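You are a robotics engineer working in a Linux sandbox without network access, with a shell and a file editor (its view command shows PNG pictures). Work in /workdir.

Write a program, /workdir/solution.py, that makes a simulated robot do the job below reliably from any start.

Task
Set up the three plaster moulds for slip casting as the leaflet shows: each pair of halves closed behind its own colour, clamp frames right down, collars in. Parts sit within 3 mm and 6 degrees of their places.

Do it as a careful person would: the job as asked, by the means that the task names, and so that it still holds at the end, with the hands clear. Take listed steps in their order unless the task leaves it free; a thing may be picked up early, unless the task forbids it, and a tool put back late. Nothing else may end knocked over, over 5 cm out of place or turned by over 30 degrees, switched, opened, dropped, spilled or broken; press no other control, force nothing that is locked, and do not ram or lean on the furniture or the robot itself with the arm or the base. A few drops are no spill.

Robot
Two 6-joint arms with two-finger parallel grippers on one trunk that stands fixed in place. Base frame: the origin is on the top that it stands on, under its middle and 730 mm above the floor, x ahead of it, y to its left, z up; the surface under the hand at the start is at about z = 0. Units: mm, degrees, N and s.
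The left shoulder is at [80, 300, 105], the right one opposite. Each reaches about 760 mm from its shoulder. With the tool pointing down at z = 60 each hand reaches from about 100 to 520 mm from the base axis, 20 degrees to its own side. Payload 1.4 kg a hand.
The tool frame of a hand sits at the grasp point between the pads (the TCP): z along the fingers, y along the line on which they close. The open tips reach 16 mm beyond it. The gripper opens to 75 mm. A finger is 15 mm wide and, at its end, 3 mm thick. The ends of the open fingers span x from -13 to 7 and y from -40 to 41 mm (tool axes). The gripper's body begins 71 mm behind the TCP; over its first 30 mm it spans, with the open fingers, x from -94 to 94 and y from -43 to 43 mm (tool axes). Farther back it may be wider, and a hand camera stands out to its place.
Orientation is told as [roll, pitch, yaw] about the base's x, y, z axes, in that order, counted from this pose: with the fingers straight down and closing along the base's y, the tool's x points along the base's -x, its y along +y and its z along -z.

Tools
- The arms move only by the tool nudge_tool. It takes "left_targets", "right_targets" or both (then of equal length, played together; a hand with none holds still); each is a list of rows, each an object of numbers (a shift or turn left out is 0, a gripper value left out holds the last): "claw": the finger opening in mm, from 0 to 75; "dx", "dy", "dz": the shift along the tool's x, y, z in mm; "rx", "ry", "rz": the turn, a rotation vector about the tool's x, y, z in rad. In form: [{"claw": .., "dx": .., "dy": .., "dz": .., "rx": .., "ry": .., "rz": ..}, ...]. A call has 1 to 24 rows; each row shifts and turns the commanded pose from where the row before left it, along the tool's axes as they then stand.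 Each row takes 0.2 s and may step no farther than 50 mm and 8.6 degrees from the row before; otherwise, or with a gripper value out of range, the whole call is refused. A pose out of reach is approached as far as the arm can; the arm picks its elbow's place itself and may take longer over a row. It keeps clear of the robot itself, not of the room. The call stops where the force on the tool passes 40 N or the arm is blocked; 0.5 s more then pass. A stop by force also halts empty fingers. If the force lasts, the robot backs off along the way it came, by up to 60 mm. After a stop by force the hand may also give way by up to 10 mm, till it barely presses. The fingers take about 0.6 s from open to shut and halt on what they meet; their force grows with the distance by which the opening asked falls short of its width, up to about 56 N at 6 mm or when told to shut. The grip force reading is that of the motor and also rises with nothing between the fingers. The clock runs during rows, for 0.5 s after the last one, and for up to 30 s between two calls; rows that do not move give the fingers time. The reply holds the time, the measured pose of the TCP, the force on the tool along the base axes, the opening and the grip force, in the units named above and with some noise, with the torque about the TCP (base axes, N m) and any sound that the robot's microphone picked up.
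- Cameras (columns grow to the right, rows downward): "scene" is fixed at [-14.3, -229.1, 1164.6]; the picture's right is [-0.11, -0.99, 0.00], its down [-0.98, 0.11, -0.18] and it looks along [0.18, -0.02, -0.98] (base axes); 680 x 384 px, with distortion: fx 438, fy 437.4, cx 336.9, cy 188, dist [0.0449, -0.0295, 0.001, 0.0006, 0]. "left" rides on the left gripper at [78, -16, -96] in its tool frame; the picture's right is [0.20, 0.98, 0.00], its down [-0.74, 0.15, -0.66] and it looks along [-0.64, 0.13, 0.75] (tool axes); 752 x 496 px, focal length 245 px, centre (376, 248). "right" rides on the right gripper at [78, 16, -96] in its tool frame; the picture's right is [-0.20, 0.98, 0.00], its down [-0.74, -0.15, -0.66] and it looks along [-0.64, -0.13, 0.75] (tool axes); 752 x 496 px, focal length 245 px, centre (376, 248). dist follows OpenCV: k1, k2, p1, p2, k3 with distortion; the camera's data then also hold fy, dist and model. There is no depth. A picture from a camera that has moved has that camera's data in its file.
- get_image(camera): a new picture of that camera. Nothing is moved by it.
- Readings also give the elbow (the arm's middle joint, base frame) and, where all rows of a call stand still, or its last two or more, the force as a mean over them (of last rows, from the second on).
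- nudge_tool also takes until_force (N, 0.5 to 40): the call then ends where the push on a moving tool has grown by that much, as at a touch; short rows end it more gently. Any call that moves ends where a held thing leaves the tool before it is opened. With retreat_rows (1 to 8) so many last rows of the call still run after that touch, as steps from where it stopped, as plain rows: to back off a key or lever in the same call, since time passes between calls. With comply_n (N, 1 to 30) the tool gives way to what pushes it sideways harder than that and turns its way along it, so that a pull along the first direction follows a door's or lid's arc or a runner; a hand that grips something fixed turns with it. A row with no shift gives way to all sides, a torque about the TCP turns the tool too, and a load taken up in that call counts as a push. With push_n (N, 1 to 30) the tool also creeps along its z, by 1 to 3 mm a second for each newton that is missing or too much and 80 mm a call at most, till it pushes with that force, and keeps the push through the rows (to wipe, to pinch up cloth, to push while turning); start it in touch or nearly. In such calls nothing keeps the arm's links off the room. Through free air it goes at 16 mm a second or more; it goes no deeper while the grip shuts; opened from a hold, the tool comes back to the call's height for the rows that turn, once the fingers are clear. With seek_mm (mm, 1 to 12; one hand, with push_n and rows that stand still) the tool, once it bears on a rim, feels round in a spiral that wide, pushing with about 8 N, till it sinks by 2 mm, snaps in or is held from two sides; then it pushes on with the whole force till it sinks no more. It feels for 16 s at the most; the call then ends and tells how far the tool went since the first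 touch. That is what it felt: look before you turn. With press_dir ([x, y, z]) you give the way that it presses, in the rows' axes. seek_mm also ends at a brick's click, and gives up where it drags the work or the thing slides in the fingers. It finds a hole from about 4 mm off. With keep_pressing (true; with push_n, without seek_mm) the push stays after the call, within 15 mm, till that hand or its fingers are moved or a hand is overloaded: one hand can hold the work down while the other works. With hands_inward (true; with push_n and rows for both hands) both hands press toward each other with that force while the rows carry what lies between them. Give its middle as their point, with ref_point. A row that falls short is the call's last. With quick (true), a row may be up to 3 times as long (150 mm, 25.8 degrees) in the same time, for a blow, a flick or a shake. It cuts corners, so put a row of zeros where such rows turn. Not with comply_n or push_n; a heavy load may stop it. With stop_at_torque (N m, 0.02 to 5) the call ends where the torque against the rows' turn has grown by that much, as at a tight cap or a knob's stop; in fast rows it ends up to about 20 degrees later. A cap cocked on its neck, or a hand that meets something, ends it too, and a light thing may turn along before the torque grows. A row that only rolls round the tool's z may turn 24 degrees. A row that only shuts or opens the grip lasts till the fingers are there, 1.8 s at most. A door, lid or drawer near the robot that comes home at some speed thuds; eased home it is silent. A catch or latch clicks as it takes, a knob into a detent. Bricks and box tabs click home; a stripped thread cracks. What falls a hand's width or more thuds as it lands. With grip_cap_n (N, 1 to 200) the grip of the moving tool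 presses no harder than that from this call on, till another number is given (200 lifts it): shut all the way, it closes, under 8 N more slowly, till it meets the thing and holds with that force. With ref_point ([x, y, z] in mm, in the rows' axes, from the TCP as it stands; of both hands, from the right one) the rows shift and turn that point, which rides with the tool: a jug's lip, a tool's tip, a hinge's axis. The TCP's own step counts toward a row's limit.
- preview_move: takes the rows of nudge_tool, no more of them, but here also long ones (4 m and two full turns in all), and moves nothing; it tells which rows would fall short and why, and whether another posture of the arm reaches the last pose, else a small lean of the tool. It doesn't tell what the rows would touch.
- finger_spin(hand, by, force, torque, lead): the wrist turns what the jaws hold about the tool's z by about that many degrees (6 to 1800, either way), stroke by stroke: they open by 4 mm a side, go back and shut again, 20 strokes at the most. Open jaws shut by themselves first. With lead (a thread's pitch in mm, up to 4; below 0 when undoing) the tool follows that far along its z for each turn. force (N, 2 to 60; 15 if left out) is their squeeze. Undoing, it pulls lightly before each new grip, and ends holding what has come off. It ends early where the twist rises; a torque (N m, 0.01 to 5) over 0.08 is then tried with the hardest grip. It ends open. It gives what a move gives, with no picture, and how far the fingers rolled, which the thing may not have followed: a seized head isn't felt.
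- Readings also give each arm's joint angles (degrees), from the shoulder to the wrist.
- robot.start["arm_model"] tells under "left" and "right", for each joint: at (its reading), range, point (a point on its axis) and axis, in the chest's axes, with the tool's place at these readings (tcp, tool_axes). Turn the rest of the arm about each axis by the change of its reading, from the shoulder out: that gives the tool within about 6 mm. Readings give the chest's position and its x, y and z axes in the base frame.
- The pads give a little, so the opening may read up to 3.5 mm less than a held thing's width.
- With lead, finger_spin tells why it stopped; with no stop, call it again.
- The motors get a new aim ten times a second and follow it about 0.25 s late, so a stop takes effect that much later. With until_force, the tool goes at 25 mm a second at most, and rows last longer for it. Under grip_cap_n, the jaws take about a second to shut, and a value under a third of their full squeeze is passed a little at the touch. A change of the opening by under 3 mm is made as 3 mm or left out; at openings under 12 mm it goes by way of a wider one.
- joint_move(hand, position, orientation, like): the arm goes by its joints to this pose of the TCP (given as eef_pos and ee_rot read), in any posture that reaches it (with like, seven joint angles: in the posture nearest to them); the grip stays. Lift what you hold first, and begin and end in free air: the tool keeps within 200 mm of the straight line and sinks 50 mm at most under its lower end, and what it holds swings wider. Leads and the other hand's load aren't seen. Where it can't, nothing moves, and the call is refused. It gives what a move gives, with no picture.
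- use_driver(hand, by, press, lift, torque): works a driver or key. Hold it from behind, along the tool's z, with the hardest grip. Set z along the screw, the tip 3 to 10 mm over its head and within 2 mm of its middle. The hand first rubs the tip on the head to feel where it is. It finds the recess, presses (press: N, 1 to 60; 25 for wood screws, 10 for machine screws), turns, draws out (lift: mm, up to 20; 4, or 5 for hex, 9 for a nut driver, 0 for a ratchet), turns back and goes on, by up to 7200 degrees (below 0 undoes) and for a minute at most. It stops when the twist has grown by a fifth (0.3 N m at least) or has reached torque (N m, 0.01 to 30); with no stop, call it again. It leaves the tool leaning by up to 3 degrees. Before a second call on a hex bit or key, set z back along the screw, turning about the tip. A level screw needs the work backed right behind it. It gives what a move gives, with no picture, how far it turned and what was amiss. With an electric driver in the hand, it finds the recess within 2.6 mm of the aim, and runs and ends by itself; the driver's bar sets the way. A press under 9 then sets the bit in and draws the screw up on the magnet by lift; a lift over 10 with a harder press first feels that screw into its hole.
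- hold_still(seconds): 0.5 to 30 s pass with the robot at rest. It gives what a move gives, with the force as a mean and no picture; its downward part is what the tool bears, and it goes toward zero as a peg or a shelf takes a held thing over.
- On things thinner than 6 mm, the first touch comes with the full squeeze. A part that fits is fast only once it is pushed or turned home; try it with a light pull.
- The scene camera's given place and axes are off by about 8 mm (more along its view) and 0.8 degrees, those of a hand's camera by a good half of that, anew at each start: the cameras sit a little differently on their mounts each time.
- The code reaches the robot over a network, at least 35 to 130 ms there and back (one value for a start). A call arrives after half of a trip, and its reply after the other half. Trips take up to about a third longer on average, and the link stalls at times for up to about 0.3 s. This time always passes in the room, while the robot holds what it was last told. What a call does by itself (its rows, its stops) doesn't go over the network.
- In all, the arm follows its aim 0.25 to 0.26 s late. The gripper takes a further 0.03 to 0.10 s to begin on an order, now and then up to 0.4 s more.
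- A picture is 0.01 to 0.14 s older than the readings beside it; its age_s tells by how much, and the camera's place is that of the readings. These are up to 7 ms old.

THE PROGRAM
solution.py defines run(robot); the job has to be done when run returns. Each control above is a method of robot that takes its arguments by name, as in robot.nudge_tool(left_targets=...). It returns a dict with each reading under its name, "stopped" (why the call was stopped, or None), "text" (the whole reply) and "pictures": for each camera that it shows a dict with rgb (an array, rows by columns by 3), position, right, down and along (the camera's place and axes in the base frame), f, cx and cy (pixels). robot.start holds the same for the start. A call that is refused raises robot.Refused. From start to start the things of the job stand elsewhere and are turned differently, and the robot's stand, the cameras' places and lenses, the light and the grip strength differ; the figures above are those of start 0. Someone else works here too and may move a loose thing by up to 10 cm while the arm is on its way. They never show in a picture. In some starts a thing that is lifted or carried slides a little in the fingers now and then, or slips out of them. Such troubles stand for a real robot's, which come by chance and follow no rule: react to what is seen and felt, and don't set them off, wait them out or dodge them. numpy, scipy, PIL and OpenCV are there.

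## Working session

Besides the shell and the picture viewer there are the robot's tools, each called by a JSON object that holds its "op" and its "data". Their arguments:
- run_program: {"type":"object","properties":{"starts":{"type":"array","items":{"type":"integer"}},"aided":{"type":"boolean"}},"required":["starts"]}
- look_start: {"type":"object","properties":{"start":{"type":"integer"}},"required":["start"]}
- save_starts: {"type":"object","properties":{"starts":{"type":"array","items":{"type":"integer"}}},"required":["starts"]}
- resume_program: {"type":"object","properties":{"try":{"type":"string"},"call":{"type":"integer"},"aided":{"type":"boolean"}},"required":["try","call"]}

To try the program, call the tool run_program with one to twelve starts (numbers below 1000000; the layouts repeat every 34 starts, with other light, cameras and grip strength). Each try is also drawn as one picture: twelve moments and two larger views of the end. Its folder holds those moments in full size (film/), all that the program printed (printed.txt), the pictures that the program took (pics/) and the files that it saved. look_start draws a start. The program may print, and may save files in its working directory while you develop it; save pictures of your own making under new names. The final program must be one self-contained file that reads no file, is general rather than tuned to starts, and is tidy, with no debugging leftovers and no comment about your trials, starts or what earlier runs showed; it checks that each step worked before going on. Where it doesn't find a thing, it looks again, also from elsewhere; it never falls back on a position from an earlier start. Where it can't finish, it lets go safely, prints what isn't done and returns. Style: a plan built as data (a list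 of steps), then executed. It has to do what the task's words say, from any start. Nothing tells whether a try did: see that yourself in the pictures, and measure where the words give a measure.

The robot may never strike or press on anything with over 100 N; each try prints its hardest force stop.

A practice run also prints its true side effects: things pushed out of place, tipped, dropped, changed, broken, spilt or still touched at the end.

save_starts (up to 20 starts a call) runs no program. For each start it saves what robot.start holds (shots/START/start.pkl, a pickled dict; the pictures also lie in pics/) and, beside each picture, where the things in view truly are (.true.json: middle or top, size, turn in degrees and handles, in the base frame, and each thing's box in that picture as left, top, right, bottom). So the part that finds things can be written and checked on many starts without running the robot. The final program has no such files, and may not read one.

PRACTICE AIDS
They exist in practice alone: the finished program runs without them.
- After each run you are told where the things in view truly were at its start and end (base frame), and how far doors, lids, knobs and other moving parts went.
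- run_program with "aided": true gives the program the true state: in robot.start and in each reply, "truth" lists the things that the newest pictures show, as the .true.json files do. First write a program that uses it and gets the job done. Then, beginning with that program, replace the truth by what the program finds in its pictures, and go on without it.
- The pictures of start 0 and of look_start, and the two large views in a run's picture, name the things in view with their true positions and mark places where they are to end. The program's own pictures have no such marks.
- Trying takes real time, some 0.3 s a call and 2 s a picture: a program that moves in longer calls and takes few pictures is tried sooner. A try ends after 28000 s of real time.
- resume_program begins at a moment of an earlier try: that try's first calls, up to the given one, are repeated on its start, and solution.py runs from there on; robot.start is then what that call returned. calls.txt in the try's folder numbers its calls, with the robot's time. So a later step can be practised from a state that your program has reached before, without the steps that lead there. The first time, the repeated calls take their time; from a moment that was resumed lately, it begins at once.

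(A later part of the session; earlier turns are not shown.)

```bash
cd /workdir && cat src/g_plan.py src/h_steps.py
```

```text
# ---------------------------------------------------------------- grips, obstacles and routes

BITE = np.array([0, 0, 10.0])     # the point between the fingertips that a grip is aimed by (tool axes)
SLACK = 15                        # how much wider than the thing the fingers open


def surface(solids, spacing):
    """Points that cover the surfaces of convex solids."""
    points = []
    for corners in solids:
        for a, b, c in corners[ConvexHull(corners).simplices]:
            count = math.ceil(2 * max(norm(a - b), norm(a - c), norm(b - c)) / spacing)
            i, j = np.triu_indices(count + 1)
            points.append(a + np.outer(i / count, b - a) + np.outer(1 - j / count, c - a))
    points = np.vstack([*solids, *points])
    firsts = np.unique(np.round(points / spacing), axis=0, return_index=True)[1]
    return np.unique(np.vstack([*solids, points[firsts]]), axis=0)


@functools.cache
def hand_points(opening):
    """Points on the fingers, the gripper's body, its motor and its camera (tool axes)."""
    solids = gripper_solids(opening)
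    body = [box((-88, 11), (-48, 48), (-106, -68)), box((8, 93), (-30, 30), (-125, -81)),
            drum([(36, -215), (36, -106)], 8) - 45 * X]
    return np.vstack([surface(solids[0:10:5], 5), surface(solids[1:5] + solids[6:10], 13), surface(body, 20)])


@functools.cache
def shape_points(shape):
    return surface(shape.corners, 9)


@dataclass(eq=False)
class Grip:
    pose: np.ndarray          # the tool in the thing's axes
    width: float
    cost: float


def grip_at(point, lean, flip, width, cost=0.0):
    """The fingers close along the thing's y; the hand leans from its z toward its x."""
    turn = turns(1, lean * DEG) @ TOOL_DOWN @ turns(2, flip * math.pi)
    return Grip(pose(np.asarray(point, float) - turn @ BITE, turn), width, cost)


@functools.cache
def grips(shape):
    if shape in PAIR_SHAPES.values():
        point, along = (0, 0, shape.outline[:, 2].max() - 10), pose(turn=turns(2, math.pi / 2))
        return [Grip(along @ grip_at(point, lean, flip, 50).pose, 50, 0.0)
                for lean, flip in itertools.product(range(-40, 41, 10), (0, 1))]
    if shape in HALF_SHAPES.values():
        height, found = shape.outline[:, 2].max(), []
        step = height - SHOULDER
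        for lean, flip in itertools.product(range(-130, 131, 10), (0, 1)):
            if abs(lean) <= 50:
                found += [grip_at((x, 0, step - 8), lean, flip, 56, cost) for x, cost in ((-14, 0), (-19, 0.2))]
            if abs(lean) >= 40:
                found.append(grip_at((-14 + 3 * np.sign(lean), 0, step - 9), lean, flip, 56, 0.1))
            if 50 <= abs(lean) <= 60:
                found.append(grip_at((-12.5 + np.sign(lean), 0, height - 10), lean, flip, 50, 0.6))
        return found
    width, heights = {FOOT_SHAPE: (56, (15, 18)), FRAME_SHAPE: (58, (9.5, 13)), COLLAR_SHAPE: (42, (17, 20))}[shape]
    return [grip_at((0, 0, height + abs(lean) / 12), lean, 0, width, cost)
            for lean in range(-40, 41, 10) for height, cost in zip(heights, (0, 0.8))]


def overhang(grip, shape, below):
    """How far the fingers stand out over a half's parting face, below some height."""
    points = apply(grip.pose, hand_points(grip.width))
    return points[points[:, 2] < below, 0].max(initial=-99)


def raster(solids, step, heights):
    """Raises a height map to the tops of convex solids."""
    for corners in solids:
        planes = ConvexHull(corners).equations
        low = np.maximum((corners.min(0)[:2] - CORNER) // step, 0).astype(int)
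        high = np.minimum((corners.max(0)[:2] - CORNER) // step + 2, heights.shape).astype(int)
        if (high > low).all():
            cells = CORNER + step * (low + np.moveaxis(np.indices(high - low), 0, -1))
            slope = np.where(np.abs(planes[:, 2]) < 1e-4, 1e-4, planes[:, 2])
            levels = -(cells @ planes[:, :2].T + planes[:, 3] - 0.5) / slope
            top, bottom = levels[..., slope > 0].min(-1), levels[..., slope < 0].max(-1)
            patch = heights[low[0]:high[0], low[1]:high[1]]
            np.maximum(patch, np.where(top >= bottom, top, 0), out=patch)
    return heights


class Terrain:
    """Height maps of what the hand has to keep clear of, each with a wider margin than the one before."""
    STEP, MARGINS, COSTS = 2.0, (2, 6, 12), (np.inf, 3.0, 0.6, 0.0)

    def __init__(self, sight, without=(), resting_arm=None):
        def heights(solids):
            return raster(solids, self.STEP, np.zeros(EXTENT * int(CELL / self.STEP), np.float32))

        def placed(things):
            return [apply(thing.pose, corners) for thing in things for corners in thing.shape.corners]

        things = [thing for thing in sight.world.things if thing not in without and not thing.absent]
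        floors = [thing for thing in things if thing.shape in (BOARD_SHAPE, BED_SHAPE)]
        self.floor = heights(placed(floors) + [base_solids(arm.linkage)[1] for arm in sight.world.arms])
        self.parts = heights(placed(set(things) - set(floors) - {sight.leaflet}))
        fixed = placed([sight.leaflet]) + TRUNK + [base_solids(arm.linkage)[0] for arm in sight.world.arms]
        if resting_arm:
            fixed += robot_solids(resting_arm.linkage, resting_arm.q)
            fixed.append(apply(sight.world.tool(resting_arm), box((-95, 95), (-65, 65), (-130, 16))))
        fixed = grown(heights(fixed), 4)
        cloth = cv2.resize(sight.cloth, self.floor.shape[::-1], interpolation=cv2.INTER_NEAREST)
        self.maps = []
        for margin in self.MARGINS:
            solid = np.maximum(grown(np.maximum(self.parts, fixed), margin // 2), grown(cloth, min(6, 2 * margin - 12)))
            self.maps.append(np.maximum(grown(self.floor, 1) + 0.5 + margin / 8, solid + margin * (solid > 0)))
        self.wide = grown(self.maps[0], 18)

    def at(self, heights, points):
        cells = np.clip((points[..., :2] - CORNER) / self.STEP + 0.5, 0, np.array(heights.shape) - 1).astype(int)
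        return heights[cells[..., 0], cells[..., 1]]

    def cost(self, tools, points):
        """For each pose of the tool, the cost of how near the points (tool axes) come to anything."""
        there = points @ tools[:, :3, :3].transpose(0, 2, 1) + tools[:, None, :3, 3]
        return np.take(self.COSTS, sum((there[..., 2] > self.at(heights, there)).all(1) for heights in self.maps))

    def spares_arm(self, linkage, postures):
        """Whether the forearm stays clear in each posture."""
        points = linkage.chain(postures)[0]
        there = np.linspace(points[:, 1], points[:, 2], 7, axis=1)
        return (there[..., 2] - 38 > self.at(self.wide, there)).all(1)


def grown(heights, cells):
    return cv2.dilate(heights, disc(cells)) if cells >= 0 else cv2.erode(heights, disc(-cells))


def upward(tools):
    """The way that comes nearest to straight up and still runs along the pads."""
    closing = tools[..., :3, 1]
    return unit(Z - closing * closing[..., 2:])


def raised(tools, by):
    higher = tools.copy()
    higher[..., :3, 3] += upward(tools) * by
    return higher


HAND_BOUNDS = np.vstack([box((-92, -45, 7), (-63, 63), (-72, 16)), box((100,), (-25, 0, 25), (-85,))])


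def crowding(arm, tools):
    """The cost of poses that come close to either arm's stand, or to poses that did not work out."""
    x, y, z = np.moveaxis(HAND_BOUNDS @ tools[:, :3, :3].transpose(0, 2, 1) + tools[:, None, :3, 3]
                          - arm.linkage.base, -1, 0)
    cost = 4.0 * ((np.hypot(x, y) < 75) & (z < 170) | (np.abs(x) < 50) & (np.abs(y) < 115) & (z < 65)).any(1)
    cost += 4.0 * (np.hypot(x, y + 2 * arm.linkage.base[1]) < 110).any(1)
    for tool, penalty in arm.shunned:
        alike = (tools[:, :3, :3] * tool[:3, :3]).sum((1, 2)) > 1 + 2 * math.cos(13 * DEG)
        cost += np.where(alike & (np.linalg.norm(tools[:, :3, 3] - tool[:3, 3], axis=1) < 15), penalty, 0)
    return cost


def reach_cost(world, arm, tools, rise):
    """How awkward it is for an arm to take these poses and to rise from them."""
    offsets, _, stand = world.errors[arm.hand][:3]
    back = pose(arm.linkage.base) @ inv(stepped(pose(arm.linkage.base), stand))
    low, high = (arm.linkage.solve(back @ t) - offsets for t in (tools, raised(tools, rise)))
    room = np.minimum(arm.linkage.room(low), arm.linkage.room(high) + 2 * DEG) / DEG
    with np.errstate(invalid="ignore"):
        cost = (1 + tools[..., 2, 2]) * 5 + np.maximum(0, 12 - room) / 6 + np.maximum(0, 2 - low[..., 2] / (20 * DEG))
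        return np.where(room > 4, cost + crowding(arm, tools), np.inf)


@dataclass
class Move:
    """One pick and the placement that follows it."""
    arm: Arm
    grip: Grip
    twin: np.ndarray          # which of the thing's like sides the grip is counted from
    pick: np.ndarray          # the tool in the thing's axes as the fingers close
    goal: np.ndarray          # where the thing ends, counted from that side
    final: bool
    cost: float


class Router:
    """Finds the cheapest chain of grips that takes a thing to a goal, setting it down on the way if need be."""
    RELAY = 4.0
    SLANTS = (0, -10, 10, -20, 20)     # the fingers may meet a far thing askew; it turns as they close

    def __init__(self, sight, thing):
        self.sight, self.world, self.thing, self.shape = sight, sight.world, thing, thing.shape
        self.terrain, self.grips = Terrain(sight, [thing]), grips(thing.shape)
        self.twins = thing.shape.twins[::2 if len(thing.shape.twins) > 4 else 1]
        self.sides = self.twins[:, None] @ np.array([grip.pose for grip in self.grips])
        self.rise = 30 + self.shape.radius / 2
        slants = self.SLANTS[:1 if len(self.shape.parts) > 1 else None]
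        self.picks = np.concatenate([self.sides @ pose(BITE, turns(0, slant * DEG)) @ pose(-BITE) for slant in slants])
        points = apply(thing.pose, shape_points(thing.shape))
        sunk = np.clip((self.terrain.at(self.terrain.floor, points) - points[:, 2]).max() - 0.5, 0, 8)
        self.first = self.costs(shifted(thing.pose, sunk * Z), self.terrain, self.picks)
        self.first += np.repeat(np.abs(slants) / 4, len(self.twins))[:, None]
        self.stops = None

    def reach(self, places, sides):
        """Costs by place, arm, side and grip, as far as the arms' reach goes."""
        tools = places[:, None, None] @ sides
        own = np.array([grip.cost for grip in self.grips])
        costs = np.full((len(places), 2) + sides.shape[:2], np.inf)
        for i, arm in enumerate(self.world.arms):
            near = (tools[..., 2, 2] < -0.45) & (np.linalg.norm(tools[..., :3, 3] - arm.linkage.base, axis=-1) < 640)
            costs[:, i][near] = reach_cost(self.world, arm, tools[near], self.rise)
        return costs + own / 2

    def costs(self, place, terrain, sides=None):
        """Costs by arm, side and grip of holding the thing at a place."""
        sides = self.sides if sides is None else sides
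        costs = self.reach(place[None], sides)[0]
        for g in np.flatnonzero(np.isfinite(costs).any((0, 1))):
            tools, points = place @ sides[:, g], hand_points(self.grips[g].width + SLACK)
            costs[:, :, g] += np.maximum(terrain.cost(tools, points), terrain.cost(raised(tools, 25), points))
        for i, arm in enumerate(self.world.arms):
            open_ = np.isfinite(costs[i])
            postures = np.nan_to_num(arm.linkage.solve(place @ sides[open_]))
            costs[i][open_] += np.where(terrain.spares_arm(arm.linkage, postures), 0, np.inf)
        return costs

    def lay_out_stops(self):
        """Poses in which the thing could be set down on free, level ground."""
        terrain, board = self.terrain, self.sight.board.pose
        spots = np.column_stack([GRID[::7, ::7].reshape(-1, 2), np.zeros(GRID[::7, ::7].size // 2)])
        depth, size = on_board(board, spots), self.shape.radius
        spots[:, 2] = BOARD * (depth > 0)
        free = terrain.at(grown(np.maximum(terrain.floor, terrain.maps[0] - 2), int(size / 2) + 6), spots) < spots[:, 2] + 1.5
        spots = spots[free & (np.abs(depth) > size) & (depth > -130) & (spots[:, 0] > 90)]
        ups = self.shape.ups[:1]
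        if self.shape in HALF_SHAPES.values():
            ups += [up for up in self.shape.ups[1:] if self.thing.pose[2, :3] @ up > 0.7]
        turned = [resting(self.shape, up, yaw * DEG) for up in ups for yaw in range(0, 360 // len(self.twins), 20)]
        self.stops = np.array([shifted(place, spot) for spot in spots for place in turned]).reshape(-1, 4, 4)
        self.detours = np.linalg.norm(self.stops[:, :2, 3] - self.thing.pose[:2, 3], axis=1) / 1000
        self.table = self.reach(self.stops, self.sides).min(2).reshape(len(self.stops), -1)
        for first in range(len(turned)):
            tools = turned[first] @ self.sides[0]
            low = [(hand_points(g.width) @ t[2, :3]).min() + t[2, 3] < 0.8 for g, t in zip(self.grips, tools)]
            self.table[first::len(turned), np.tile(low, 2)] = np.inf
        self.checked = {}

    def route(self, goal, last):
        """The first move of the cheapest chain; last holds the costs of ending at the goal."""
        start, end = self.first.min(1).ravel(), last.min(1).ravel()
        if not (np.isfinite(start).any() and np.isfinite(end).any()):
            return None
        chain, cost = [int((start + end).argmin())], (start + end).min()
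        if cost > start.min() + end.min() + self.RELAY:
            if self.stops is None:
                self.lay_out_stops()
            chain, cost = self.search(start, end)
        if not np.isfinite(cost):
            return None
        i, g = divmod(chain[0], len(self.grips))
        place, costs = (goal, last) if len(chain) == 1 else (self.stops[chain[1]], self.checked[chain[1]])
        side = self.first[i, :, g].argmin()
        return Move(self.world.arms[i], self.grips[g], self.twins[side % len(self.twins)], self.picks[side, g],
                    place @ self.twins[costs[i, :, g].argmin()], len(chain) == 1, float(cost))

    def refuge(self, move, away=0):
        """The nearest good place, so far away at least, to set the thing down from a move's grip; or None."""
        self.lay_out_stops()
        i, g = self.world.arms.index(move.arm), self.grips.index(move.grip)
        estimates, best = self.table[:, i * len(self.grips) + g] + 3 * self.detours, (np.inf, None)
        estimates[self.detours < away / 1000] = np.inf
        for stop in np.argsort(estimates)[:40]:
            if estimates[stop] >= best[0]:
                break
            costs = self.costs(self.stops[stop], self.terrain)[i, :, g] + 3 * self.detours[stop]
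            if costs.min() < best[0]:
                best = costs.min(), self.stops[stop] @ self.twins[costs.argmin()]
        return best[1]

    def removal(self):
        """A move that takes the thing out of the way; None if there is none."""
        move = self.route(self.thing.pose, np.zeros((2, 1, len(self.grips))))
        place = move and self.refuge(move, 70)
        return None if place is None else replace(move, goal=place, final=False)

    def search(self, start, end):
        """The cheapest chain of grips and stops; a stop is checked for obstacles once a chain passes it."""
        while True:
            holds, rests = [start], []
            for _ in range(3 if len(self.stops) else 0):
                rests.append((holds[-1] + self.table).min(1) + self.detours + self.RELAY)
                holds.append((rests[-1][:, None] + self.table).min(0))
            totals = np.array(holds) + end
            count, grip = np.unravel_index(totals.argmin(), totals.shape)
            chain = [int(grip)]
            for level in reversed(range(count)):
                stop = int((rests[level] + self.table[:, chain[0]]).argmin())
                chain = [int((holds[level] + self.table[stop]).argmin()), stop] + chain
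            fresh = set(chain[1::2]) - set(self.checked)
            if not fresh or not np.isfinite(totals.min()):
                return chain, totals.min()
            for stop in fresh:
                self.checked[stop] = self.costs(self.stops[stop], self.terrain)
                self.table[stop] = self.checked[stop].min(1).ravel()


def aloft(linkage, q, height, inward=1.0):
    """A posture like q, but with the hand at least so high; it leans outward as far as that needs."""
    tool, swing = linkage.tool(q), turns(2, q[0])
    place = tool[:3, 3] + Z * max(0, height - tool[2, 3])
    out = (place - linkage.base) @ swing[:, 0]
    tries = [pose(place - swing[:, 0] * (out - min(out, max(170, out * inward)) + nearer),
                  rot(-swing[:, 1] * lean * DEG) @ tool[:3, :3])
             for nearer in (0, 40, 80, 130) for lean in (0, 5, 10, 15, 20, 25, 30, 40)]
    postures = linkage.solve(np.array(tries))
    return postures[np.argmax(linkage.room(postures) > 3 * DEG)]


def transits(world, terrain, arm, goal, points, lowest=0):
    """Paths to the goal posture that are safe for the points (tool axes); the low and clear ones come first."""
    linkage, error = arm.linkage, inv(arm.linkage.tool(arm.link)) @ world.tool(arm)
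    ways, tight = itertools.product((1.0, 0.6), (0, 70, 95, 120, 145, 170, 200, 230, 270)), []
    for inward, height in sorted(ways, key=lambda way: way[1] < lowest):
        path = [aloft(linkage, q, height, inward) for q in (arm.link, goal) if height] + [goal]
        if inward < 1:
            path = [aloft(linkage, arm.link, height), *path[:-1], aloft(linkage, goal, height), goal]
        knots = [arm.link, *path]
        postures = np.vstack([np.linspace(a, b, 2 + int(np.abs(b - a).max() / (3 * DEG))) for a, b in zip(knots, knots[1:])])
        if (linkage.room(postures) > 0).all() and terrain.spares_arm(linkage, postures).all():
            tools = linkage.tool(postures) @ error
            ends = np.minimum(*(np.linalg.norm(tools[:, :3, 3] - tools[i, :3, 3], axis=1) for i in (0, -1)))
            tools[:, 2, 3] -= np.clip(ends / 4 - 2, -2, 12)
            costs = terrain.cost(tools, points)
            cost = np.where(ends < 25, np.minimum(costs, 0.1 * np.isfinite(costs) + 2 * np.isinf(costs)), costs).max()
            if cost <= 0.1:
                yield path
            elif np.isfinite(cost):
                tight.append((cost, path))
    yield from (path for _, path in sorted(tight, key=lambda option: option[0]))


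def lookout(linkage, swing, out, height, lean, roll):
    """A posture high over the table; swing and roll count toward the arm's own side."""
    side = np.sign(linkage.base[1])
    turn = turns(2, side * swing * DEG)
    q = linkage.solve(pose(linkage.base + turn @ (out, 0, height), turn @ turns(1, -lean * DEG) @ TOOL_DOWN))
    return np.r_[q[:5], side * roll * DEG]


def viewpoints(world, terrain, spot, count, arms):
    """Arms and postures from which a hand camera sees a spot well, each from another side."""
    options = []
    for arm in arms:
        family = np.array([lookout(arm.linkage, swing, out, *level, roll) for swing, out, level, roll in itertools.product(
            range(-105, 106, 15), (170, 230, 290, 350, 410), ((200, 14), (160, 8), (160, 25)), range(-110, 111, 55))])
        family = family[arm.linkage.room(family) > 3 * DEG]
        tools = arm.linkage.tool(family + world.errors[arm.hand][0])
        rays = spot - (tools @ arm.mount)[:, :3, 3]
        own = (rays[:, None] @ tools[:, :3, :3])[:, 0]
        good = (np.abs(np.arctan2(-own[:, 0], own[:, 2]) - 21 * DEG) < 9 * DEG) & (np.abs(own[:, 1]) < 0.4 * own[:, 2])
        if good.any():
            good[good] = (terrain.cost(tools[good] - 15 * np.outer(np.eye(4)[2], np.eye(4)[3]), hand_points(75)) == 0) \
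                & terrain.spares_arm(arm.linkage, family[good])
        options += [(arm, q, ray) for q, ray in zip(family[good], rays[good])]
    chosen = []
    while options and len(chosen) < count:
        options.sort(key=lambda o: norm(o[2]) - 250 * min([angle(o[2], c[2]) for c in chosen] + [0.7]))
        chosen.append(options.pop(0))
    return [(arm, q) for arm, q, _ in chosen]


# ---------------------------------------------------------------- the plan

@dataclass(frozen=True)
class Step:
    """One part to be put in its place on the bed; without a part, a last look at a mould."""
    stage: str
    colour: str
    shape: Shape = None
    height: float = 0.0       # of its place over the bed's underside
    fits: str = ""            # the earlier stage that it is lined up with
    follows: float = 1.0      # how far it follows that part, rather than the bed
    turned: bool = False
    depth: float = 0.0        # how far it sinks into or over what takes it
    play: float = np.inf      # how far it can lie to the side in there
    slide: float = 0.0        # how far it is slid along the bed
    gap: float = 0.0          # and how much of that way is left for when the pair is closed

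    @property
    def place(self):
        return pose((POCKETS[self.colour], 0, self.height), turns(2, math.pi * self.turned))

    def __str__(self):
        return f"{self.stage} of the {self.colour} mould"


def leaflet_steps():
    """The leaflet's steps in their order; within each, the three moulds may be served in any order."""
    base = FLOOR + FOOT
    return [
        [Step("foot", c, FOOT_SHAPE, FLOOR, depth=6, play=1) for c in POCKETS],
        [Step("left half", c, HALF_SHAPES[c], base, "foot", 0.5, slide=8, gap=0.9) for c in POCKETS],
        [Step("right half", c, HALF_SHAPES[c], base, "left half", turned=True, slide=9, gap=2.4) for c in POCKETS],
        [Step("closed pair", c, PAIR_SHAPES[c], base, "foot", 0.5) for c in POCKETS],
        [Step("frame", c, FRAME_SHAPE, base + HEIGHTS[c] - SHOULDER, "closed pair", depth=SHOULDER, play=0.75)
         for c in POCKETS],
        [Step("collar", c, COLLAR_SHAPE, base + HEIGHTS[c] - SPIGOT, "closed pair", depth=SPIGOT, play=1)
         for c in POCKETS],
        [Step("check", c) for c in POCKETS],
    ]


def ending(router, step, goal, mould):
    """The costs of each way to hold the part as it goes into its place; mould holds the parts already there."""
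    terrain = Terrain(router.sight, [router.thing, *mould])
    costs = np.maximum(*(router.costs(goal @ pose(way), terrain) for way in ((0, 0, 0), (-step.slide, 0, step.depth))))
    top = step.shape.outline[:, 2].max()
    for g, grip in enumerate(router.grips):
        lean = angle(grip.pose[:3, 2], -Z)
        costs[:, :, g] += np.inf if lean > 41 * DEG else (lean / (25 * DEG)) ** 2
        if step.turned:
            beside, above = overhang(grip, step.shape, top - SHOULDER + 1), overhang(grip, step.shape, top)
            costs[:, :, g] += np.inf if beside > -1.5 else 1.0 * (above > -1)
    return costs
```

```bash
cd /workdir && cat src/i_hands.py
```

```text
# ---------------------------------------------------------------- picking and placing

class Trouble(Exception):
    """A move did not go as meant."""


class NoWay(Trouble):
    """A move was not begun, since something is in the way."""


SURVEY = [(0, 300, 205, 14, 0), (0, 170, 200, 14, 0), (45, 170, 200, 14, 0), (90, 170, 200, 14, 0),
          (45, 280, 205, 14, 0), (45, 260, 205, 14, 110), (-10, 280, 205, 14, 70), (-40, 280, 205, 14, 0),
          (-45, 170, 200, 14, 0), (-90, 170, 200, 14, 0), (-45, 230, 205, 14, -110)]
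PARKED = (45, 270, 205, 14, 0)
SQUEEZES = (30, 56)
AT_BITE = pose(BITE)


def slack(across, height, tilt, yaw):
    return np.array([across, across, height, tilt * DEG, tilt * DEG, yaw * DEG])


class Load:
    """A thing in the fingers. It may swing between the pads and now and then slides, but stays flat against them."""
    DISTRUST = 6                      # picture after picture has the same faults

    def __init__(self, thing, move, held):
        self.thing, self.move, self.pose, self.width = thing, move, held, move.grip.width
        self.doubt = self.play(1)

    def about_bite(self, doubt):
        arm = lever(self.pose[:3, 3] - BITE)
        return arm @ doubt @ arm.T

    def play(self, scale):
        return self.about_bite(spread((scale, 0.4, scale), (0.5, 1.5 * scale, 0.5)))

    def follow(self, view, things):
        """Mends its pose in the tool's axes by a picture."""
        shape, axes, seen = self.thing.shape, in_axes(view.mount), inv(view.mount) @ self.pose
        near, own = in_front(view, shape, view.camera @ seen, things), axes @ self.doubt @ axes.T
        fit = fit_shape(view, shape, seen, (seen, self.DISTRUST * np.linalg.inv(own)), near, (3, 2, 2))
        if fit.support < 0.72:
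            slid = max((track(view, shape, seen, axes @ self.play(scale) @ axes.T, near) for scale in (1.5, 4)),
                       key=lambda f: f.support)
            if 0.8 * slid.support > fit.support:
                fit, own = slid, axes @ self.play(1.5) @ axes.T
                log("== SLID", show(offset(self.pose, view.mount @ fit.seen)))  #DEV
        log("load", round(fit.support, 2), show(offset(self.pose, view.mount @ fit.seen)))  #DEV
        if fit.support > 0.45:
            self.pose = view.mount @ fit.seen
            self.doubt = axes.T @ np.linalg.inv(np.linalg.inv(own) + fit.info / self.DISTRUST) @ axes
        self.doubt = self.doubt + self.about_bite(spread((0.07, 0.04, 0.07), (0.07, 0.7, 0.07)))


class Hands:
    """Moves the arms, one at a time, by what their cameras see."""

    def __init__(self, robot):
        self.arms = [Arm(robot, hand) for hand in HANDS]
        self.world = World(self.arms)
        self.sight = Sight(robot, self.world)
        self.arm = self.load = self.aimed = None

    def go(self, path, **options):
        stopped = drive({self.arm: path}, **options)
        if self.load and self.arm.opening < self.load.width - 9:
            thing, thing.pose = self.load.thing, self.world.tool(self.arm) @ self.load.pose
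            self.load = self.aimed = None
            thing.lose()
            raise Trouble(f"the {thing.shape.name} slipped out")
        if stopped:
            raise Trouble(f"the {self.arm.hand} arm was stopped: {stopped}")

    def travel(self, goal, **options):
        """Takes the working arm to a posture, around whatever is in the way."""
        arm, other = sorted(self.arms, key=lambda arm: arm is not self.arm)
        points = hand_points(round(arm.opening / 5) * 5)
        if self.load:
            points = np.vstack([points, apply(self.load.pose, shape_points(self.load.thing.shape))])
        paths = transits(self.world, Terrain(self.sight, (), other), arm, goal, points, 0 if self.load else 120)
        path = next((path for path in paths if "would meet" not in arm.preview(path, options.get("claw"))), None)
        if path is None:
            raise NoWay("there is no free way")
        log("travel", arm.hand, [arm.linkage.tool(q)[:3, 3].round() for q in path])  #DEV
        self.go([q for q in path for _ in range(2)], stride=32 if self.load else 45, **options)

    def permits(self, arm, tool, opening):
        """Whether the arm can take a pose without meeting the robot's own body; if not, it shuns that pose."""
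        q = self.world.posture(arm, shifted(tool, -7 * Z))
        path = [*(aloft(arm.linkage, end, 200, 0) for end in (arm.aim, q)), aloft(arm.linkage, q, 120), q]
        text = arm.preview(path, min(75, opening))
        if "body" in text and "last pose" in text:
            log("== shun", arm.hand, tool[:3, 3].round())  #DEV
            arm.shunned.append((tool, np.inf))
            return False
        return True

    def use(self, arm):
        """Makes an arm the working one, and parks the other."""
        if self.arm not in (None, arm):
            self.travel(lookout(self.arm.linkage, *PARKED), claw=75)
        self.arm = arm

    def survey(self):
        """Both cameras look over their halves of the table, and visit its middle at different times."""
        views = []
        for stands in zip(SURVEY, SURVEY[:1] + SURVEY[:0:-1]):
            paths = {arm: [lookout(arm.linkage, *stand)] for arm, stand in zip(self.arms, stands)}
            if not views:
                for arm, path in paths.items():
                    path.insert(0, np.r_[arm.q[0], path[0][1:5], arm.q[5]])
            drive(paths, claw=75, rest=2)
            views += [self.sight.snap(arm) for arm in self.arms]
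        drive({arm: [lookout(arm.linkage, *PARKED)] for arm in self.arms})
        return views

    def views_of(self, spot, count, *first):
        """Looks at a spot from several sides, one by one."""
        stands = viewpoints(self.world, Terrain(self.sight), spot, count, [self.arm] if self.load else self.arms)
        for arm, q in sorted(stands, key=lambda stand: stand[0] is not self.arm):
            with contextlib.suppress(NoWay):
                self.use(arm)
                self.travel(q, claw=None if self.load else 75, rest=2)
                yield self.look(*first)

    def look(self, *first):
        """Takes a picture with the working hand; gives it with the fits of the things in it."""
        view, hiders = self.sight.snap(self.arm), []
        if self.load:
            self.load.follow(view, self.world.things)
            hiders = [(self.load.thing.shape, inv(view.mount) @ self.load.pose)]
        fits = self.sight.follow(view, first, hiders)
        for shape, seen in hiders:
            view.free &= ~view.painted(shape.corners, seen, 3)
        return view, fits

    @property
    def frame(self):
        """What the hand is steered by: its load, or else the point between its fingertips."""
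        return self.load.pose if self.load else AT_BITE

    def error(self, goal):
        return offset(self.world.tool(self.arm) @ self.frame, goal)

    def height(self, goal):
        return -self.error(goal)[2]

    def steer(self, goal, within, drag=0.0, stride=12, rest=3, **options):
        """A short, straight move to the goal. With a drag, the wrist aims that far past it, to overcome friction."""
        tool = self.world.tool(self.arm)
        q, start = self.world.posture(self.arm, goal, self.frame, within), tool @ self.frame
        if self.arm.linkage.room(q) < -2 * DEG or np.abs(q - self.arm.q).max() > 45 * DEG:
            raise Trouble("the goal is out of reach")
        slopes = lever(start[:3, 3] - tool[:3, 3]) @ self.arm.linkage.jacobian(q)
        q[3:] += np.linalg.solve(slopes[[0, 1, 5], 3:], drag * unit((goal - start)[:3, 3] * (1, 1, 0)))
        path = [q]
        if norm(goal[:3, 3] - start[:3, 3]) > 30:
            path.insert(0, self.world.posture(self.arm, stepped(start, offset(start, goal) / 2), self.frame))
        log("steer", show(offset(start, goal)), ((q - self.arm.link) / DEG).round(2), drag or "")  #DEV
        self.go(path, stride=stride, rest=rest, **options)

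    def align(self, goal, within, watched, tries=4):
        """Steers and looks until the hand is at the goal, which is worked out anew after each look."""
        for _ in range(tries):
            if (np.abs(self.error(goal())) < within).all():
                break
            self.steer(goal(), within)
            self.look(*watched)
        log("aligned", show(self.error(goal())))  #DEV
        return (np.abs(self.error(goal())) < 2.5 * within).all()

    def rise(self, by, **options):
        """Draws the hand up along its pads, as far as the wrist allows."""
        tool = self.world.tool(self.arm)
        path = [self.world.posture(self.arm, raised(tool, height)) for height in np.linspace(0, by, 5)[1:]]
        path = [q for q in path if self.arm.linkage.room(q) > DEG and np.abs(q - self.arm.q).max() < 45 * DEG]
        if len(path) < 4:
            path.append(aloft(self.arm.linkage, path[-1] if path else self.arm.link, tool[2, 3] + by))
        self.go(path, stride=15, **options)

    def back_off(self):
        """Draws the hand up from wherever a move went wrong, and shuns the pose that it was making for."""
        if self.aimed is not None:
            self.arm.shunned.append((self.aimed, 2.5))
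            self.aimed = None
        with contextlib.suppress(Trouble):
            if self.arm and self.world.tool(self.arm)[2, 3] < 150:
                self.rise(45)

    def confirm(self, thing, doubt, riders=()):
        """Looks whether a thing is still there, though it may have been shifted by so much."""
        self.world.loosen([thing, *riders], doubt)
        view, fits = self.look(thing, *riders)
        if thing in fits:
            near = in_front(view, thing.shape, thing.pose, set(self.world.things) - {thing})
            likeness = 1 if thing.shape is BED_SHAPE else view.likeness(thing.shape, fits[thing], near)
            log("confirm", fits[thing].support, likeness)  #DEV
            if fits[thing].support < 0.45 or likeness < 0.1:
                thing.lose()
                self.aimed = None
                raise Trouble(f"the {thing.shape.name} is not where it was")

    def straddle(self, thing, tool_in_thing, width):
        """Brings the open fingers down on both sides of a thing."""
        def goal(height=0.0):
            return raised(thing.pose @ tool_in_thing, height) @ AT_BITE

        def clear():
            return ((apply(thing.pose, thing.shape.outline) - goal()[:3, 3]) @ upward(goal())).max() + 10

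        high, self.aimed = goal(clear() + 45), thing.pose @ tool_in_thing
        q = self.world.posture(self.arm, high, AT_BITE)
        if self.arm.linkage.room(q) < 3 * DEG or norm(offset(self.world.tool(self.arm, q) @ AT_BITE, high)) > 1:
            q = aloft(self.arm.linkage, self.world.posture(self.arm, goal(), AT_BITE), high[2, 3] + 8)
        self.travel(q, claw=min(75, width + SLACK), rest=2)
        self.confirm(thing, spread((4, 4, 0.2), (0.2, 0.2, 4)))
        self.steer(goal(clear() + 6), None, stride=20)
        self.confirm(thing, spread((1.5, 1.5, 0.2), (0.2, 0.2, 1.5)))
        if not self.align(lambda: goal(clear() + 6), slack(2.5, 6, 3, 3), [thing], 3):
            raise Trouble(f"the fingers can't be brought over the {thing.shape.name}")
        self.steer(goal(1), None)
        self.confirm(thing, spread((1, 1, 0.2), (0.2, 0.2, 1)))
        within = slack(0.9, 2, 2, 1.2) if len(thing.shape.parts) > 1 else slack(1.4, 1.6, 3, 2.5)
        if not self.align(goal, within, [thing], 3):
            raise Trouble(f"the fingers don't get down beside the {thing.shape.name}")

    def grasp(self, thing, move):
        """Takes hold of a thing; the fingers' opening tells whether they have it, and whether a pair is closed."""
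        self.use(move.arm)
        self.straddle(thing, move.pick, move.grip.width)
        meant = move.twin @ move.grip.pose @ AT_BITE
        strayed = in_axes(meant) @ offset(meant, inv(thing.pose) @ self.world.tool(self.arm) @ AT_BITE)
        for squeeze in SQUEEZES:
            self.go([self.arm.link], claw=0, rest=4, free=False, grip_cap_n=squeeze)
            log("closed", self.arm.opening, show(strayed))  #DEV
            if -6 < self.arm.opening - move.grip.width < (0.3 if len(thing.shape.parts) > 1 else 2.5):
                held = move.grip.pose @ AT_BITE @ stepped(np.eye(4), strayed * (1, 0, 1, 0, 1, 0)) @ inv(AT_BITE)
                self.load, thing.absent = Load(thing, move, inv(held)), True
                return
        self.let_go(move.grip.width)
        thing.lose()
        raise Trouble(f"the {thing.shape.name} was not gripped well")

    def lift(self):
        self.rise(28, rest=2)
        self.look()

    def let_go(self, width):
        self.load = None
        self.go([], free=False)
        self.go([self.arm.link], claw=min(75, width + SLACK), rest=3, free=False)

    def release(self, place, doubt, base=None):
        """Opens the fingers, draws back and looks whether the thing has come to rest where it should."""
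        thing, tool = self.load.thing, self.world.tool(self.arm)
        self.world.put(thing, place, doubt, base)
        self.let_go(self.load.width)
        self.rise(apply(thing.pose, thing.shape.outline)[:, 2].max() - apply(tool, BITE)[2] + 25, rest=2)
        self.aimed = None
        self.confirm(thing, spread(0.1, 0.1))

    def bring(self, goal, height):
        """Carries the load to some height over the goal."""
        self.aimed = goal @ inv(self.frame)
        self.travel(self.world.posture(self.arm, shifted(goal, height * Z), self.frame), rest=2)

    def press(self, goal, watched, drag=0.0):
        """Aims the load at a goal that it may not get to; the arm's own give makes the push."""
        self.steer(goal, slack(0.5, 1, 2.5, 1), drag, stride=5, free=False)
        self.look(*watched)

    def set_down(self, goal):
        """Stands the load on level ground."""
        self.bring(goal, 22)
        self.look()
        self.align(lambda: shifted(goal, 7 * Z), slack(5, 3, 2, 6), (), 2)
        goal = shifted(goal, -self.error(goal)[:3] * (1, 1, 0))
        for push in (2.5, 5):
            self.press(shifted(goal, -push * Z), ())
            if self.height(goal) < 1.2:
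                break
        thing = self.load.thing
        self.release(self.world.tool(self.arm) @ self.load.pose, spread((1.5, 1.5, 2), 2.5))
        self.world.put(thing, *self.sight.seat(thing.shape, thing.pose))

    def arc(self):
        """The load's step as the shoulder alone lowers it by a millimetre, and the shoulder's turn for that."""
        arm = self.world.tool(self.arm)[:3, :3] @ self.frame[:3, 3]
        slope = lever(arm) @ self.arm.linkage.jacobian(self.arm.q)[:, 1]
        return slope / -slope[2], 1 / -slope[2]

    def poise(self, goal, watched, tilt, highest):
        """Holds the load a little over the goal, just where the shoulder alone would lower it there."""
        def over():
            height = self.height(goal())
            return stepped(goal(), -self.arc()[0] * (height if 1.5 < height < highest else (1.5 + highest) / 2))

        self.align(over, slack(0.55, 1.4, tilt, 0.8), watched, 5)

    def dip(self, by, watched):
        """Lowers the load by the shoulder alone: the other joints stay at rest, so that it does not stray."""
        q = self.arm.link
        q[1] += by * self.arc()[1]
        log("dip", round(by, 1))  #DEV
        self.go([q], stride=4, rest=2, free=False)
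        self.look(*watched)

    def land(self, goal, within, watched):
        """Stands the load on its foot; where it comes down too far off, lifts it and tries again."""
        for attempt in range(5):
            log("landing", attempt, show(in_axes(goal()) @ self.error(goal())))  #DEV
            if (np.abs(self.error(goal())) < slack(within, 1.3, 2.5, 1.5) * (1 + max(0, attempt - 1) / 4)).all():
                return
            if attempt < 4:
                self.poise(goal, watched, 1.5, 4.5)
                self.dip(self.height(goal()) + 2.5, watched)
                if self.height(goal()) > 1.2:
                    self.dip(self.height(goal()) + 4, watched)
        raise Trouble(f"the {self.load.thing.shape.name} does not come down in its place")

    def sink(self, goal, depth, watched):
        """Lowers the load step by step. On the rim it is dragged toward its goal; further down it is pushed harder."""
        self.dip(self.height(goal()) - depth + 5.5, watched)
        before, stuck = depth - 1.5, 0
        for _ in range(10):
            height = self.height(goal())
            stuck, before = stuck + 1 if height > before - 1 else 0, height
            log("sinking", stuck, show(self.error(goal())))  #DEV
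            if height < 1 + 0.8 * stuck and height < depth / 2:
                return True
            if stuck > 2:
                break
            if height > depth - 3:
                self.press(goal() @ pose((height - 3 - 2 * stuck) * Z), watched, 2 * stuck)
            else:
                self.press(goal() @ pose((max(height - 8, -2.5) - 3 * stuck) * Z), watched)
        return False

    def insert(self, goal, depth, watched):
        """Lowers the load into or over what takes it; where it lands on the rim, tries again a little to the side."""
        for aside in (0 * X, 0 * X, X, -X, Y, -Y):
            def meant():
                return goal() @ pose(0.8 * aside)
            self.poise(lambda: meant() @ pose(depth * Z), watched, 2, 6)
            if self.sink(meant, depth, watched):
                return True
        return False
```

```bash
cd /workdir && cat src/j_job.py x_dev.py
```

```text
# ---------------------------------------------------------------- the job

SEARCHED = [np.array([x, y, 20.0]) for x in (60, 230, 400) for y in range(-500, 501, 200)]
LEVEL = np.array([1, 1, 0, 0, 0, 1])


class Job:
    PATIENCE = 8                      # troubles without getting any further, before it gives up

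    def __init__(self, robot, stages):
        self.hands, self.stages = Hands(robot), stages
        self.world, self.sight = self.hands.world, self.hands.sight
        self.done, self.placed, self.doubted = set(), {}, set()
        self.chance = np.random.default_rng(0)

    @property
    def bed(self):
        return next(thing for thing in self.world.things if thing.shape is BED_SHAPE)

    def step(self, stage, colour):
        return next((s for steps in self.stages for s in steps if (s.stage, s.colour) == (stage, colour)), None)

    def mould(self, colour):
        return [thing for step, thing in self.placed.items() if step.colour == colour]

    def loose(self):
        return [thing for thing in self.world.things if thing.shape.radius < 100 and not thing.absent
                and thing not in self.placed.values()]

    def strays(self):
        """The loose things that lie on the bed, the topmost first."""
        back, bounds = inv(self.bed.pose), np.ptp(BED_SHAPE.outline[:, :2], axis=0) / 2 + 5
        return sorted((t for t in self.loose() if (np.abs(apply(back, t.centre) - BED_SHAPE.centre)[:2] < bounds).all()),
                      key=lambda t: -t.centre[2])

    def misfit(self, step, thing, place=None):
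        """How a thing lies against the step's place, in the bed's axes."""
        seen = inv(self.bed.pose) @ (thing.pose if place is None else place)
        errors = np.array([offset(step.place, seen @ twin) for twin in thing.shape.twins])
        return errors[np.abs(errors[:, 5]).argmin()] * (1, 1, 1, 1, 1, thing.shape is not COLLAR_SHAPE)

    def sits(self, step, thing):
        """Whether a thing is in the step's place; a half may still have some way to go."""
        error = self.misfit(step, thing)
        return not thing.lost and norm(error[:2]) < 2.7 + 2 * bool(step.gap) and -4 < error[2] < 2.6 \
            and norm(error[3:5]) < 4.5 * DEG and abs(error[5]) < 4.5 * DEG

    def goal(self, step):
        """The step's place, lined up with the part that it has to fit."""
        other = self.step(step.fits, step.colour)
        shift = step.follows * LEVEL * self.misfit(other, self.placed[other]) if other else np.zeros(6)
        return self.bed.pose @ stepped(step.place, shift) @ pose(-step.gap * X)

    def take_stock(self):
        views = self.hands.survey()
        self.sight.settle(views)
        self.sight.take_stock(views)
        self.sight.cloth = self.sight.clutter(views)
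        log_scene(self)  #DEV

    def search(self, shape, near=None):
        """Looks for a thing of that shape: first around a place where it was, then all over the table."""
        spots = [(spot + self.chance.uniform(-50, 50, 3) * (1, 1, 0), 2) for spot in SEARCHED]
        if near is not None:
            spots = [(np.r_[near[:2], 20], 5), *sorted(spots, key=lambda spot: norm(spot[0] - near))]
        views, wanted = [], self.sight.missing()[shape]
        for spot, count in spots:
            for view, _ in self.hands.views_of(spot, count):
                views = views[-11:] + [view]
                if len(views) > 1:
                    self.sight.take_stock(views, len(views) > 3)
                if self.sight.missing().get(shape, 0) < wanted:
                    log_scene(self)  #DEV
                    return
        raise Trouble(f"a {shape.name} is nowhere to be seen")

    def find_lost(self, shapes):
        """Looks again for what has left its place, and for things of these shapes that have not been seen yet."""
        for thing in self.loose():
            if thing.misses > 2:
                thing.lose()
        for thing in list(self.world.things):
            if thing.lost and thing.shape in WANTED:
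                log("== LOST", thing.shape.name, thing.centre.round())  #DEV
                riders = {rider: inv(thing.pose) @ rider.pose for rider in self.placed.values() if thing is self.bed}
                for rider in riders:
                    rider.absent = True
                self.search(thing.shape, thing.centre)
                for rider, place in riders.items():
                    self.world.put(rider, thing.pose @ place, spread((1.5, 1.5, 0.2), (0.2, 0.2, 2)), thing)
        for shape in (BED_SHAPE, *shapes):
            if shape in self.sight.missing():
                self.search(shape)

    def join(self, step):
        """From now on, the two halves of a mould count as one thing."""
        halves = {s: self.placed.pop(s) for s in list(self.placed) if s.colour == step.colour and s.gap}
        middle = LEVEL * np.mean([self.misfit(*half) for half in halves.items()], 0)
        self.world.things = [thing for thing in self.world.things if thing not in halves.values()]
        self.world.add(step.shape, self.bed.pose @ stepped(step.place, middle), spread((1, 1, 0.3), 0.5), self.bed)

    def split(self, pair):
        """A pair that did not close or has come apart counts as two halves again; the right one has to be set anew."""
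        colour = pair.shape.patches[0][0]
        log("== SPLIT", colour)  #DEV
        self.world.things.remove(pair)
        for step in (self.step("left half", colour), self.step("right half", colour)):
            place = pair.pose @ pose(turn=step.place[:3, :3]) @ pose(-X)
            self.placed[step] = self.world.add(step.shape, place, spread((2, 2, 0.5), (0.5, 0.5, 3)), self.bed)
        self.undo(step)
        self.doubted.add(colour)

    def undo(self, step):
        """Strikes off a step, and the later ones of the same mould."""
        log("== UNDO", step)  #DEV
        order = [other for steps in self.stages for other in steps if other.colour == step.colour]
        for other in order[order.index(step):]:
            if self.placed.pop(other, None) or not other.gap:
                self.done.discard(other)

    def inspect(self, colour):
        """Looks at a mould from two sides, and strikes off the steps whose parts are not in their places."""
        spot = apply(self.bed.pose, (POCKETS[colour], 0, 50))
        things = self.mould(colour) + [thing for thing in self.strays() if norm((thing.centre - spot)[:2]) < 50]
        self.world.loosen([self.bed, *self.placed.values()], spread((2, 2, 0.1), (0.05, 0.05, 0.7)))
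        uppers = [thing for thing in things if thing.shape is not FOOT_SHAPE] or things
        if uppers:
            self.world.loosen(uppers, spread((1.5, 1.5, 0.1), (0.1, 0.1, 2)))
        for thing in uppers:
            self.world.loosen([thing], spread((0.4, 0.4, 0.8), 0.5))
        looks = [fits for _, fits in self.hands.views_of(spot, 2, self.bed, *uppers)]
        if not looks:
            raise Trouble(f"the {colour} mould can't be looked at")
        for thing in uppers:
            if max((fits[thing].support for fits in looks if thing in fits), default=1) < 0.45:
                thing.lose()
        self.doubted.discard(colour)
        for step, thing in list(self.placed.items()):
            if step.colour == colour: log("== SEEN", step, show(self.misfit(step, thing)), [round(f[thing].support, 2) for f in looks if thing in f])  #DEV
            if thing in uppers and step in self.done and not self.sits(step, thing):
                self.undo(step)

    def choose(self, steps):
        """The cheapest next move for any of the steps, with its thing and its step; or one that clears the way."""
        strays, shapes, options = self.strays(), [step.shape for step in steps], []
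        wanted = [thing for thing in strays or self.loose() if thing.shape in shapes]
        blocking = [thing for thing in strays if thing not in wanted
                    or sum(norm((thing.centre - other.centre)[:2]) < 60 for other in strays) > 1]
        for thing in () if blocking else wanted:
            router = Router(self.sight, thing)
            for step in (step for step in steps if step.shape is thing.shape):
                goal = self.bed.pose @ step.place
                options.append((router.route(goal, ending(router, step, goal, self.mould(step.colour))), thing, step))
        if not any(move for move, _, _ in options):
            blocking = blocking[:1] or [thing for thing in self.loose() if any(
                0 < norm(thing.centre - other.centre) < 100 for other in wanted)]
            options = [(Router(self.sight, thing).removal(), thing, None) for thing in blocking]
        if not any(move for move, _, _ in options):
            raise Trouble(f"there is no way to do the {steps[0]}")
        move, thing, step = min((option for option in options if option[0]), key=lambda option: option[0].cost)
        ends = thing.pose @ move.pick, move.goal @ move.grip.pose
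        if all(self.hands.permits(move.arm, tool, move.grip.width + SLACK) for tool in ends):
            return move, thing, step
        return self.choose(steps)

    def do(self, move, thing, step):
        hands, bed, riders = self.hands, self.bed, list(self.placed.values())
        log("== DO", step or thing.shape.name, move.arm.hand, move.final, round(move.cost, 1), thing.centre.round(), round(angle(move.grip.pose[:3, 2], -Z) / DEG))  #DEV
        hands.grasp(thing, move)
        if not move.final:
            hands.lift()
            return hands.set_down(move.goal)
        side = min(thing.shape.twins, key=lambda twin: norm(offset(bed.pose @ step.place @ twin, move.goal)[3:]))
        watched = [bed, *self.mould(step.colour)]

        def goal():
            return self.goal(step) @ side

        if (np.abs(hands.error(goal())) < slack(6, 6, 10, 10)).all():
            hands.look(*watched)
        else:
            hands.lift()
            hands.bring(goal() @ pose(-step.slide * X), max(step.depth + 16, 22))
            hands.confirm(bed, spread((2, 2, 0.1), (0.05, 0.05, 0.7)), riders)
            if step.slide:
                hands.align(lambda: goal() @ pose((-step.slide / 3, 0, 3.5)), slack(2, 2, 2, 2), watched, 1)
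        self.doubted.add(step.colour)
        if not step.depth:
            hands.land(goal, 1.4 if step.gap else 1.0, watched)
        elif not hands.insert(goal, step.depth, watched):
            if step.shape is FRAME_SHAPE:
                self.undo(self.step(step.fits, step.colour))
            raise Trouble(f"the {step} does not go in")
        self.world.loosen([bed, *riders], spread((0.7, 0.7, 0.05), (0.02, 0.02, 0.3)))
        for rider in watched[2:]:
            self.world.loosen([rider], spread((1, 1, 0.05), (0.05, 0.05, 1)))
        aside = np.clip(-in_axes(goal()) @ hands.error(goal()), -step.play, step.play)
        hands.release(goal() @ stepped(np.eye(4), LEVEL * aside), spread((1, 1, 1.2), (1, 1, 1.5)), bed)
        log("== RESULT", step, show(self.misfit(step, thing)), [show(self.misfit(s, t)) for s, t in self.placed.items() if t in watched[2:]])  #DEV
        self.done.add(step)
        self.placed[step] = thing
        if all(self.sits(other, part) for other, part in self.placed.items() if other.colour == step.colour):
            self.doubted.discard(step.colour)
            seated = bed.pose @ stepped(step.place, LEVEL * self.misfit(step, thing))
            self.world.put(thing, seated, spread((0.8, 0.8, 0.3), (0.3, 0.3, 1.2)), bed)

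    def put_away(self):
        """Sets the load down on free ground."""
        load = self.hands.load
        load.thing.pose = self.world.tool(self.hands.arm) @ load.pose
        place = Router(self.sight, load.thing).refuge(load.move)
        log("== PUT AWAY", place is not None and place[:3, 3].round())  #DEV
        if place is None:
            raise Trouble(f"there is no room for the {load.thing.shape.name}")
        self.hands.set_down(place)

    def advance(self, steps):
        """Does the next thing toward these steps, or puts right what a trouble has left."""
        for pair in [thing for thing in self.world.things if thing.lost and len(thing.shape.parts) > 1]:
            self.split(pair)
        if self.hands.load and not self.bed.lost:
            return self.put_away()
        if self.doubted and not self.bed.lost:
            return self.inspect(min(self.doubted))
        self.find_lost({step.shape for step in steps})
        if self.hands.load:
            return None
        if not steps[0].shape:
            self.inspect(steps[0].colour)
            return self.done.update(steps[:self.open_steps() == steps])
        if len(steps[0].shape.parts) > 1 and all(thing.shape is not steps[0].shape for thing in self.world.things):
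            self.join(steps[0])
        return self.do(*self.choose(steps))

    def open_steps(self):
        """What is left of the first stage that is not done."""
        return next(filter(None, ([step for step in steps if step not in self.done] for steps in self.stages)), [])

    def run(self):
        self.take_stock()
        troubles = furthest = 0
        while (self.open_steps() or self.doubted) and troubles < self.PATIENCE:
            before = len(self.done)
            try:
                self.advance(self.open_steps())
                troubles += len(self.done) < before
            except Trouble as trouble:
                log("== TROUBLE", trouble)  #DEV
                troubles += 1
                self.hands.back_off()
            if len(self.done) > furthest:
                troubles, furthest = 0, len(self.done)
        with contextlib.suppress(Trouble):
            if self.hands.load:
                self.put_away()
            self.hands.use(None)
        undone = [str(step) for stage in self.stages for step in stage if step not in self.done]
        print(f"Not done: {', '.join(undone)}." if undone else "All three moulds are set up.")


def run(robot):
    Job(robot, leaflet_steps()).run()
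import pickle as _pk, time as _tm, traceback as _tb
_L=dict(f=None,views=[],n=0,scenes=[],drives=[],cap=globals().get('CAP',1750))
def show(e): return '['+' '.join('%.1f'%v for v in np.asarray(e)*[1,1,1,57.3,57.3,57.3])+']'
def log(*a):
    if _L['f']: 
        with np.printoptions(precision=2,suppress=True,linewidth=200): print(*['%.2f'%x if isinstance(x,float) else x for x in a],file=_L['f'],flush=True)
def log_drive(paths,count,r):
    import re
    t=' | '.join(l for l in r.get('text','').splitlines() if l.strip() and not re.match(r'(left_|right_|clock|chest|left joints|right joints)',l))
    if r['clock']>_L.get('cap',1e9): raise RuntimeError('clock cap')
    for a in paths:
        log('  drive',a.hand[0],count,'t%.1f'%r['clock'],'F',np.round(a.force).astype(int),'w%.1f'%a.opening,'behind',(a.behind/DEG).round(1),'h',a.heading.astype(int),t[:400] if t!=_L.get('t') else '');_L['t']=t
        _L['drives'].append(dict(hand=a.hand,q=a.q,behind=a.behind,aim=a.aim.copy(),friction=a.friction.copy(),heading=a.heading,text=r.get('text'),clock=r['clock']))
def note_view(v): v.n=_L['n'];_L['n']+=1
def log_view(v,fits,hiders):
    if not _L['f']: return
    _L['views'].append(dict(n=v.n,hand=v.hand,q=v.q,lash=v.lash,camera=v.camera,mount=v.mount,fits=[(t.shape.name,f.seen,f.support,f.length,inv(v.camera)@t.pose) for t,f in fits.items()],load=[(s.name,T) for s,T in hiders]))
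    if v.n>21: log('look',v.n,' '.join('%s:%d'%(t.shape.name.replace(' half','')[:5],100*f.support) for t,f in list(fits.items())[:7]))
def log_scene(job):
    _L['scenes'].append(dict(things=[(t.shape.name,t.pose) for t in job.world.things if not t.absent],H=job.sight.cloth,errors={k:v.copy() for k,v in job.world.errors.items()}))
    log('== SCENE missing',[s.name for s in job.sight.missing()])
_run=globals().get('run')
def run(robot):
    _L['f']=open('log.txt','w');t0=_tm.process_time()
    try: _run(robot)
    except Exception: log('== CRASH',_tb.format_exc());print('CRASH')
    finally:
        log('== END cpu',_tm.process_time()-t0);_pk.dump(dict(views=_L['views'],scenes=_L['scenes'],drives=_L['drives'],start={k:v for k,v in robot.start.items() if k!='pictures'}),open('log.pkl','wb'))
```

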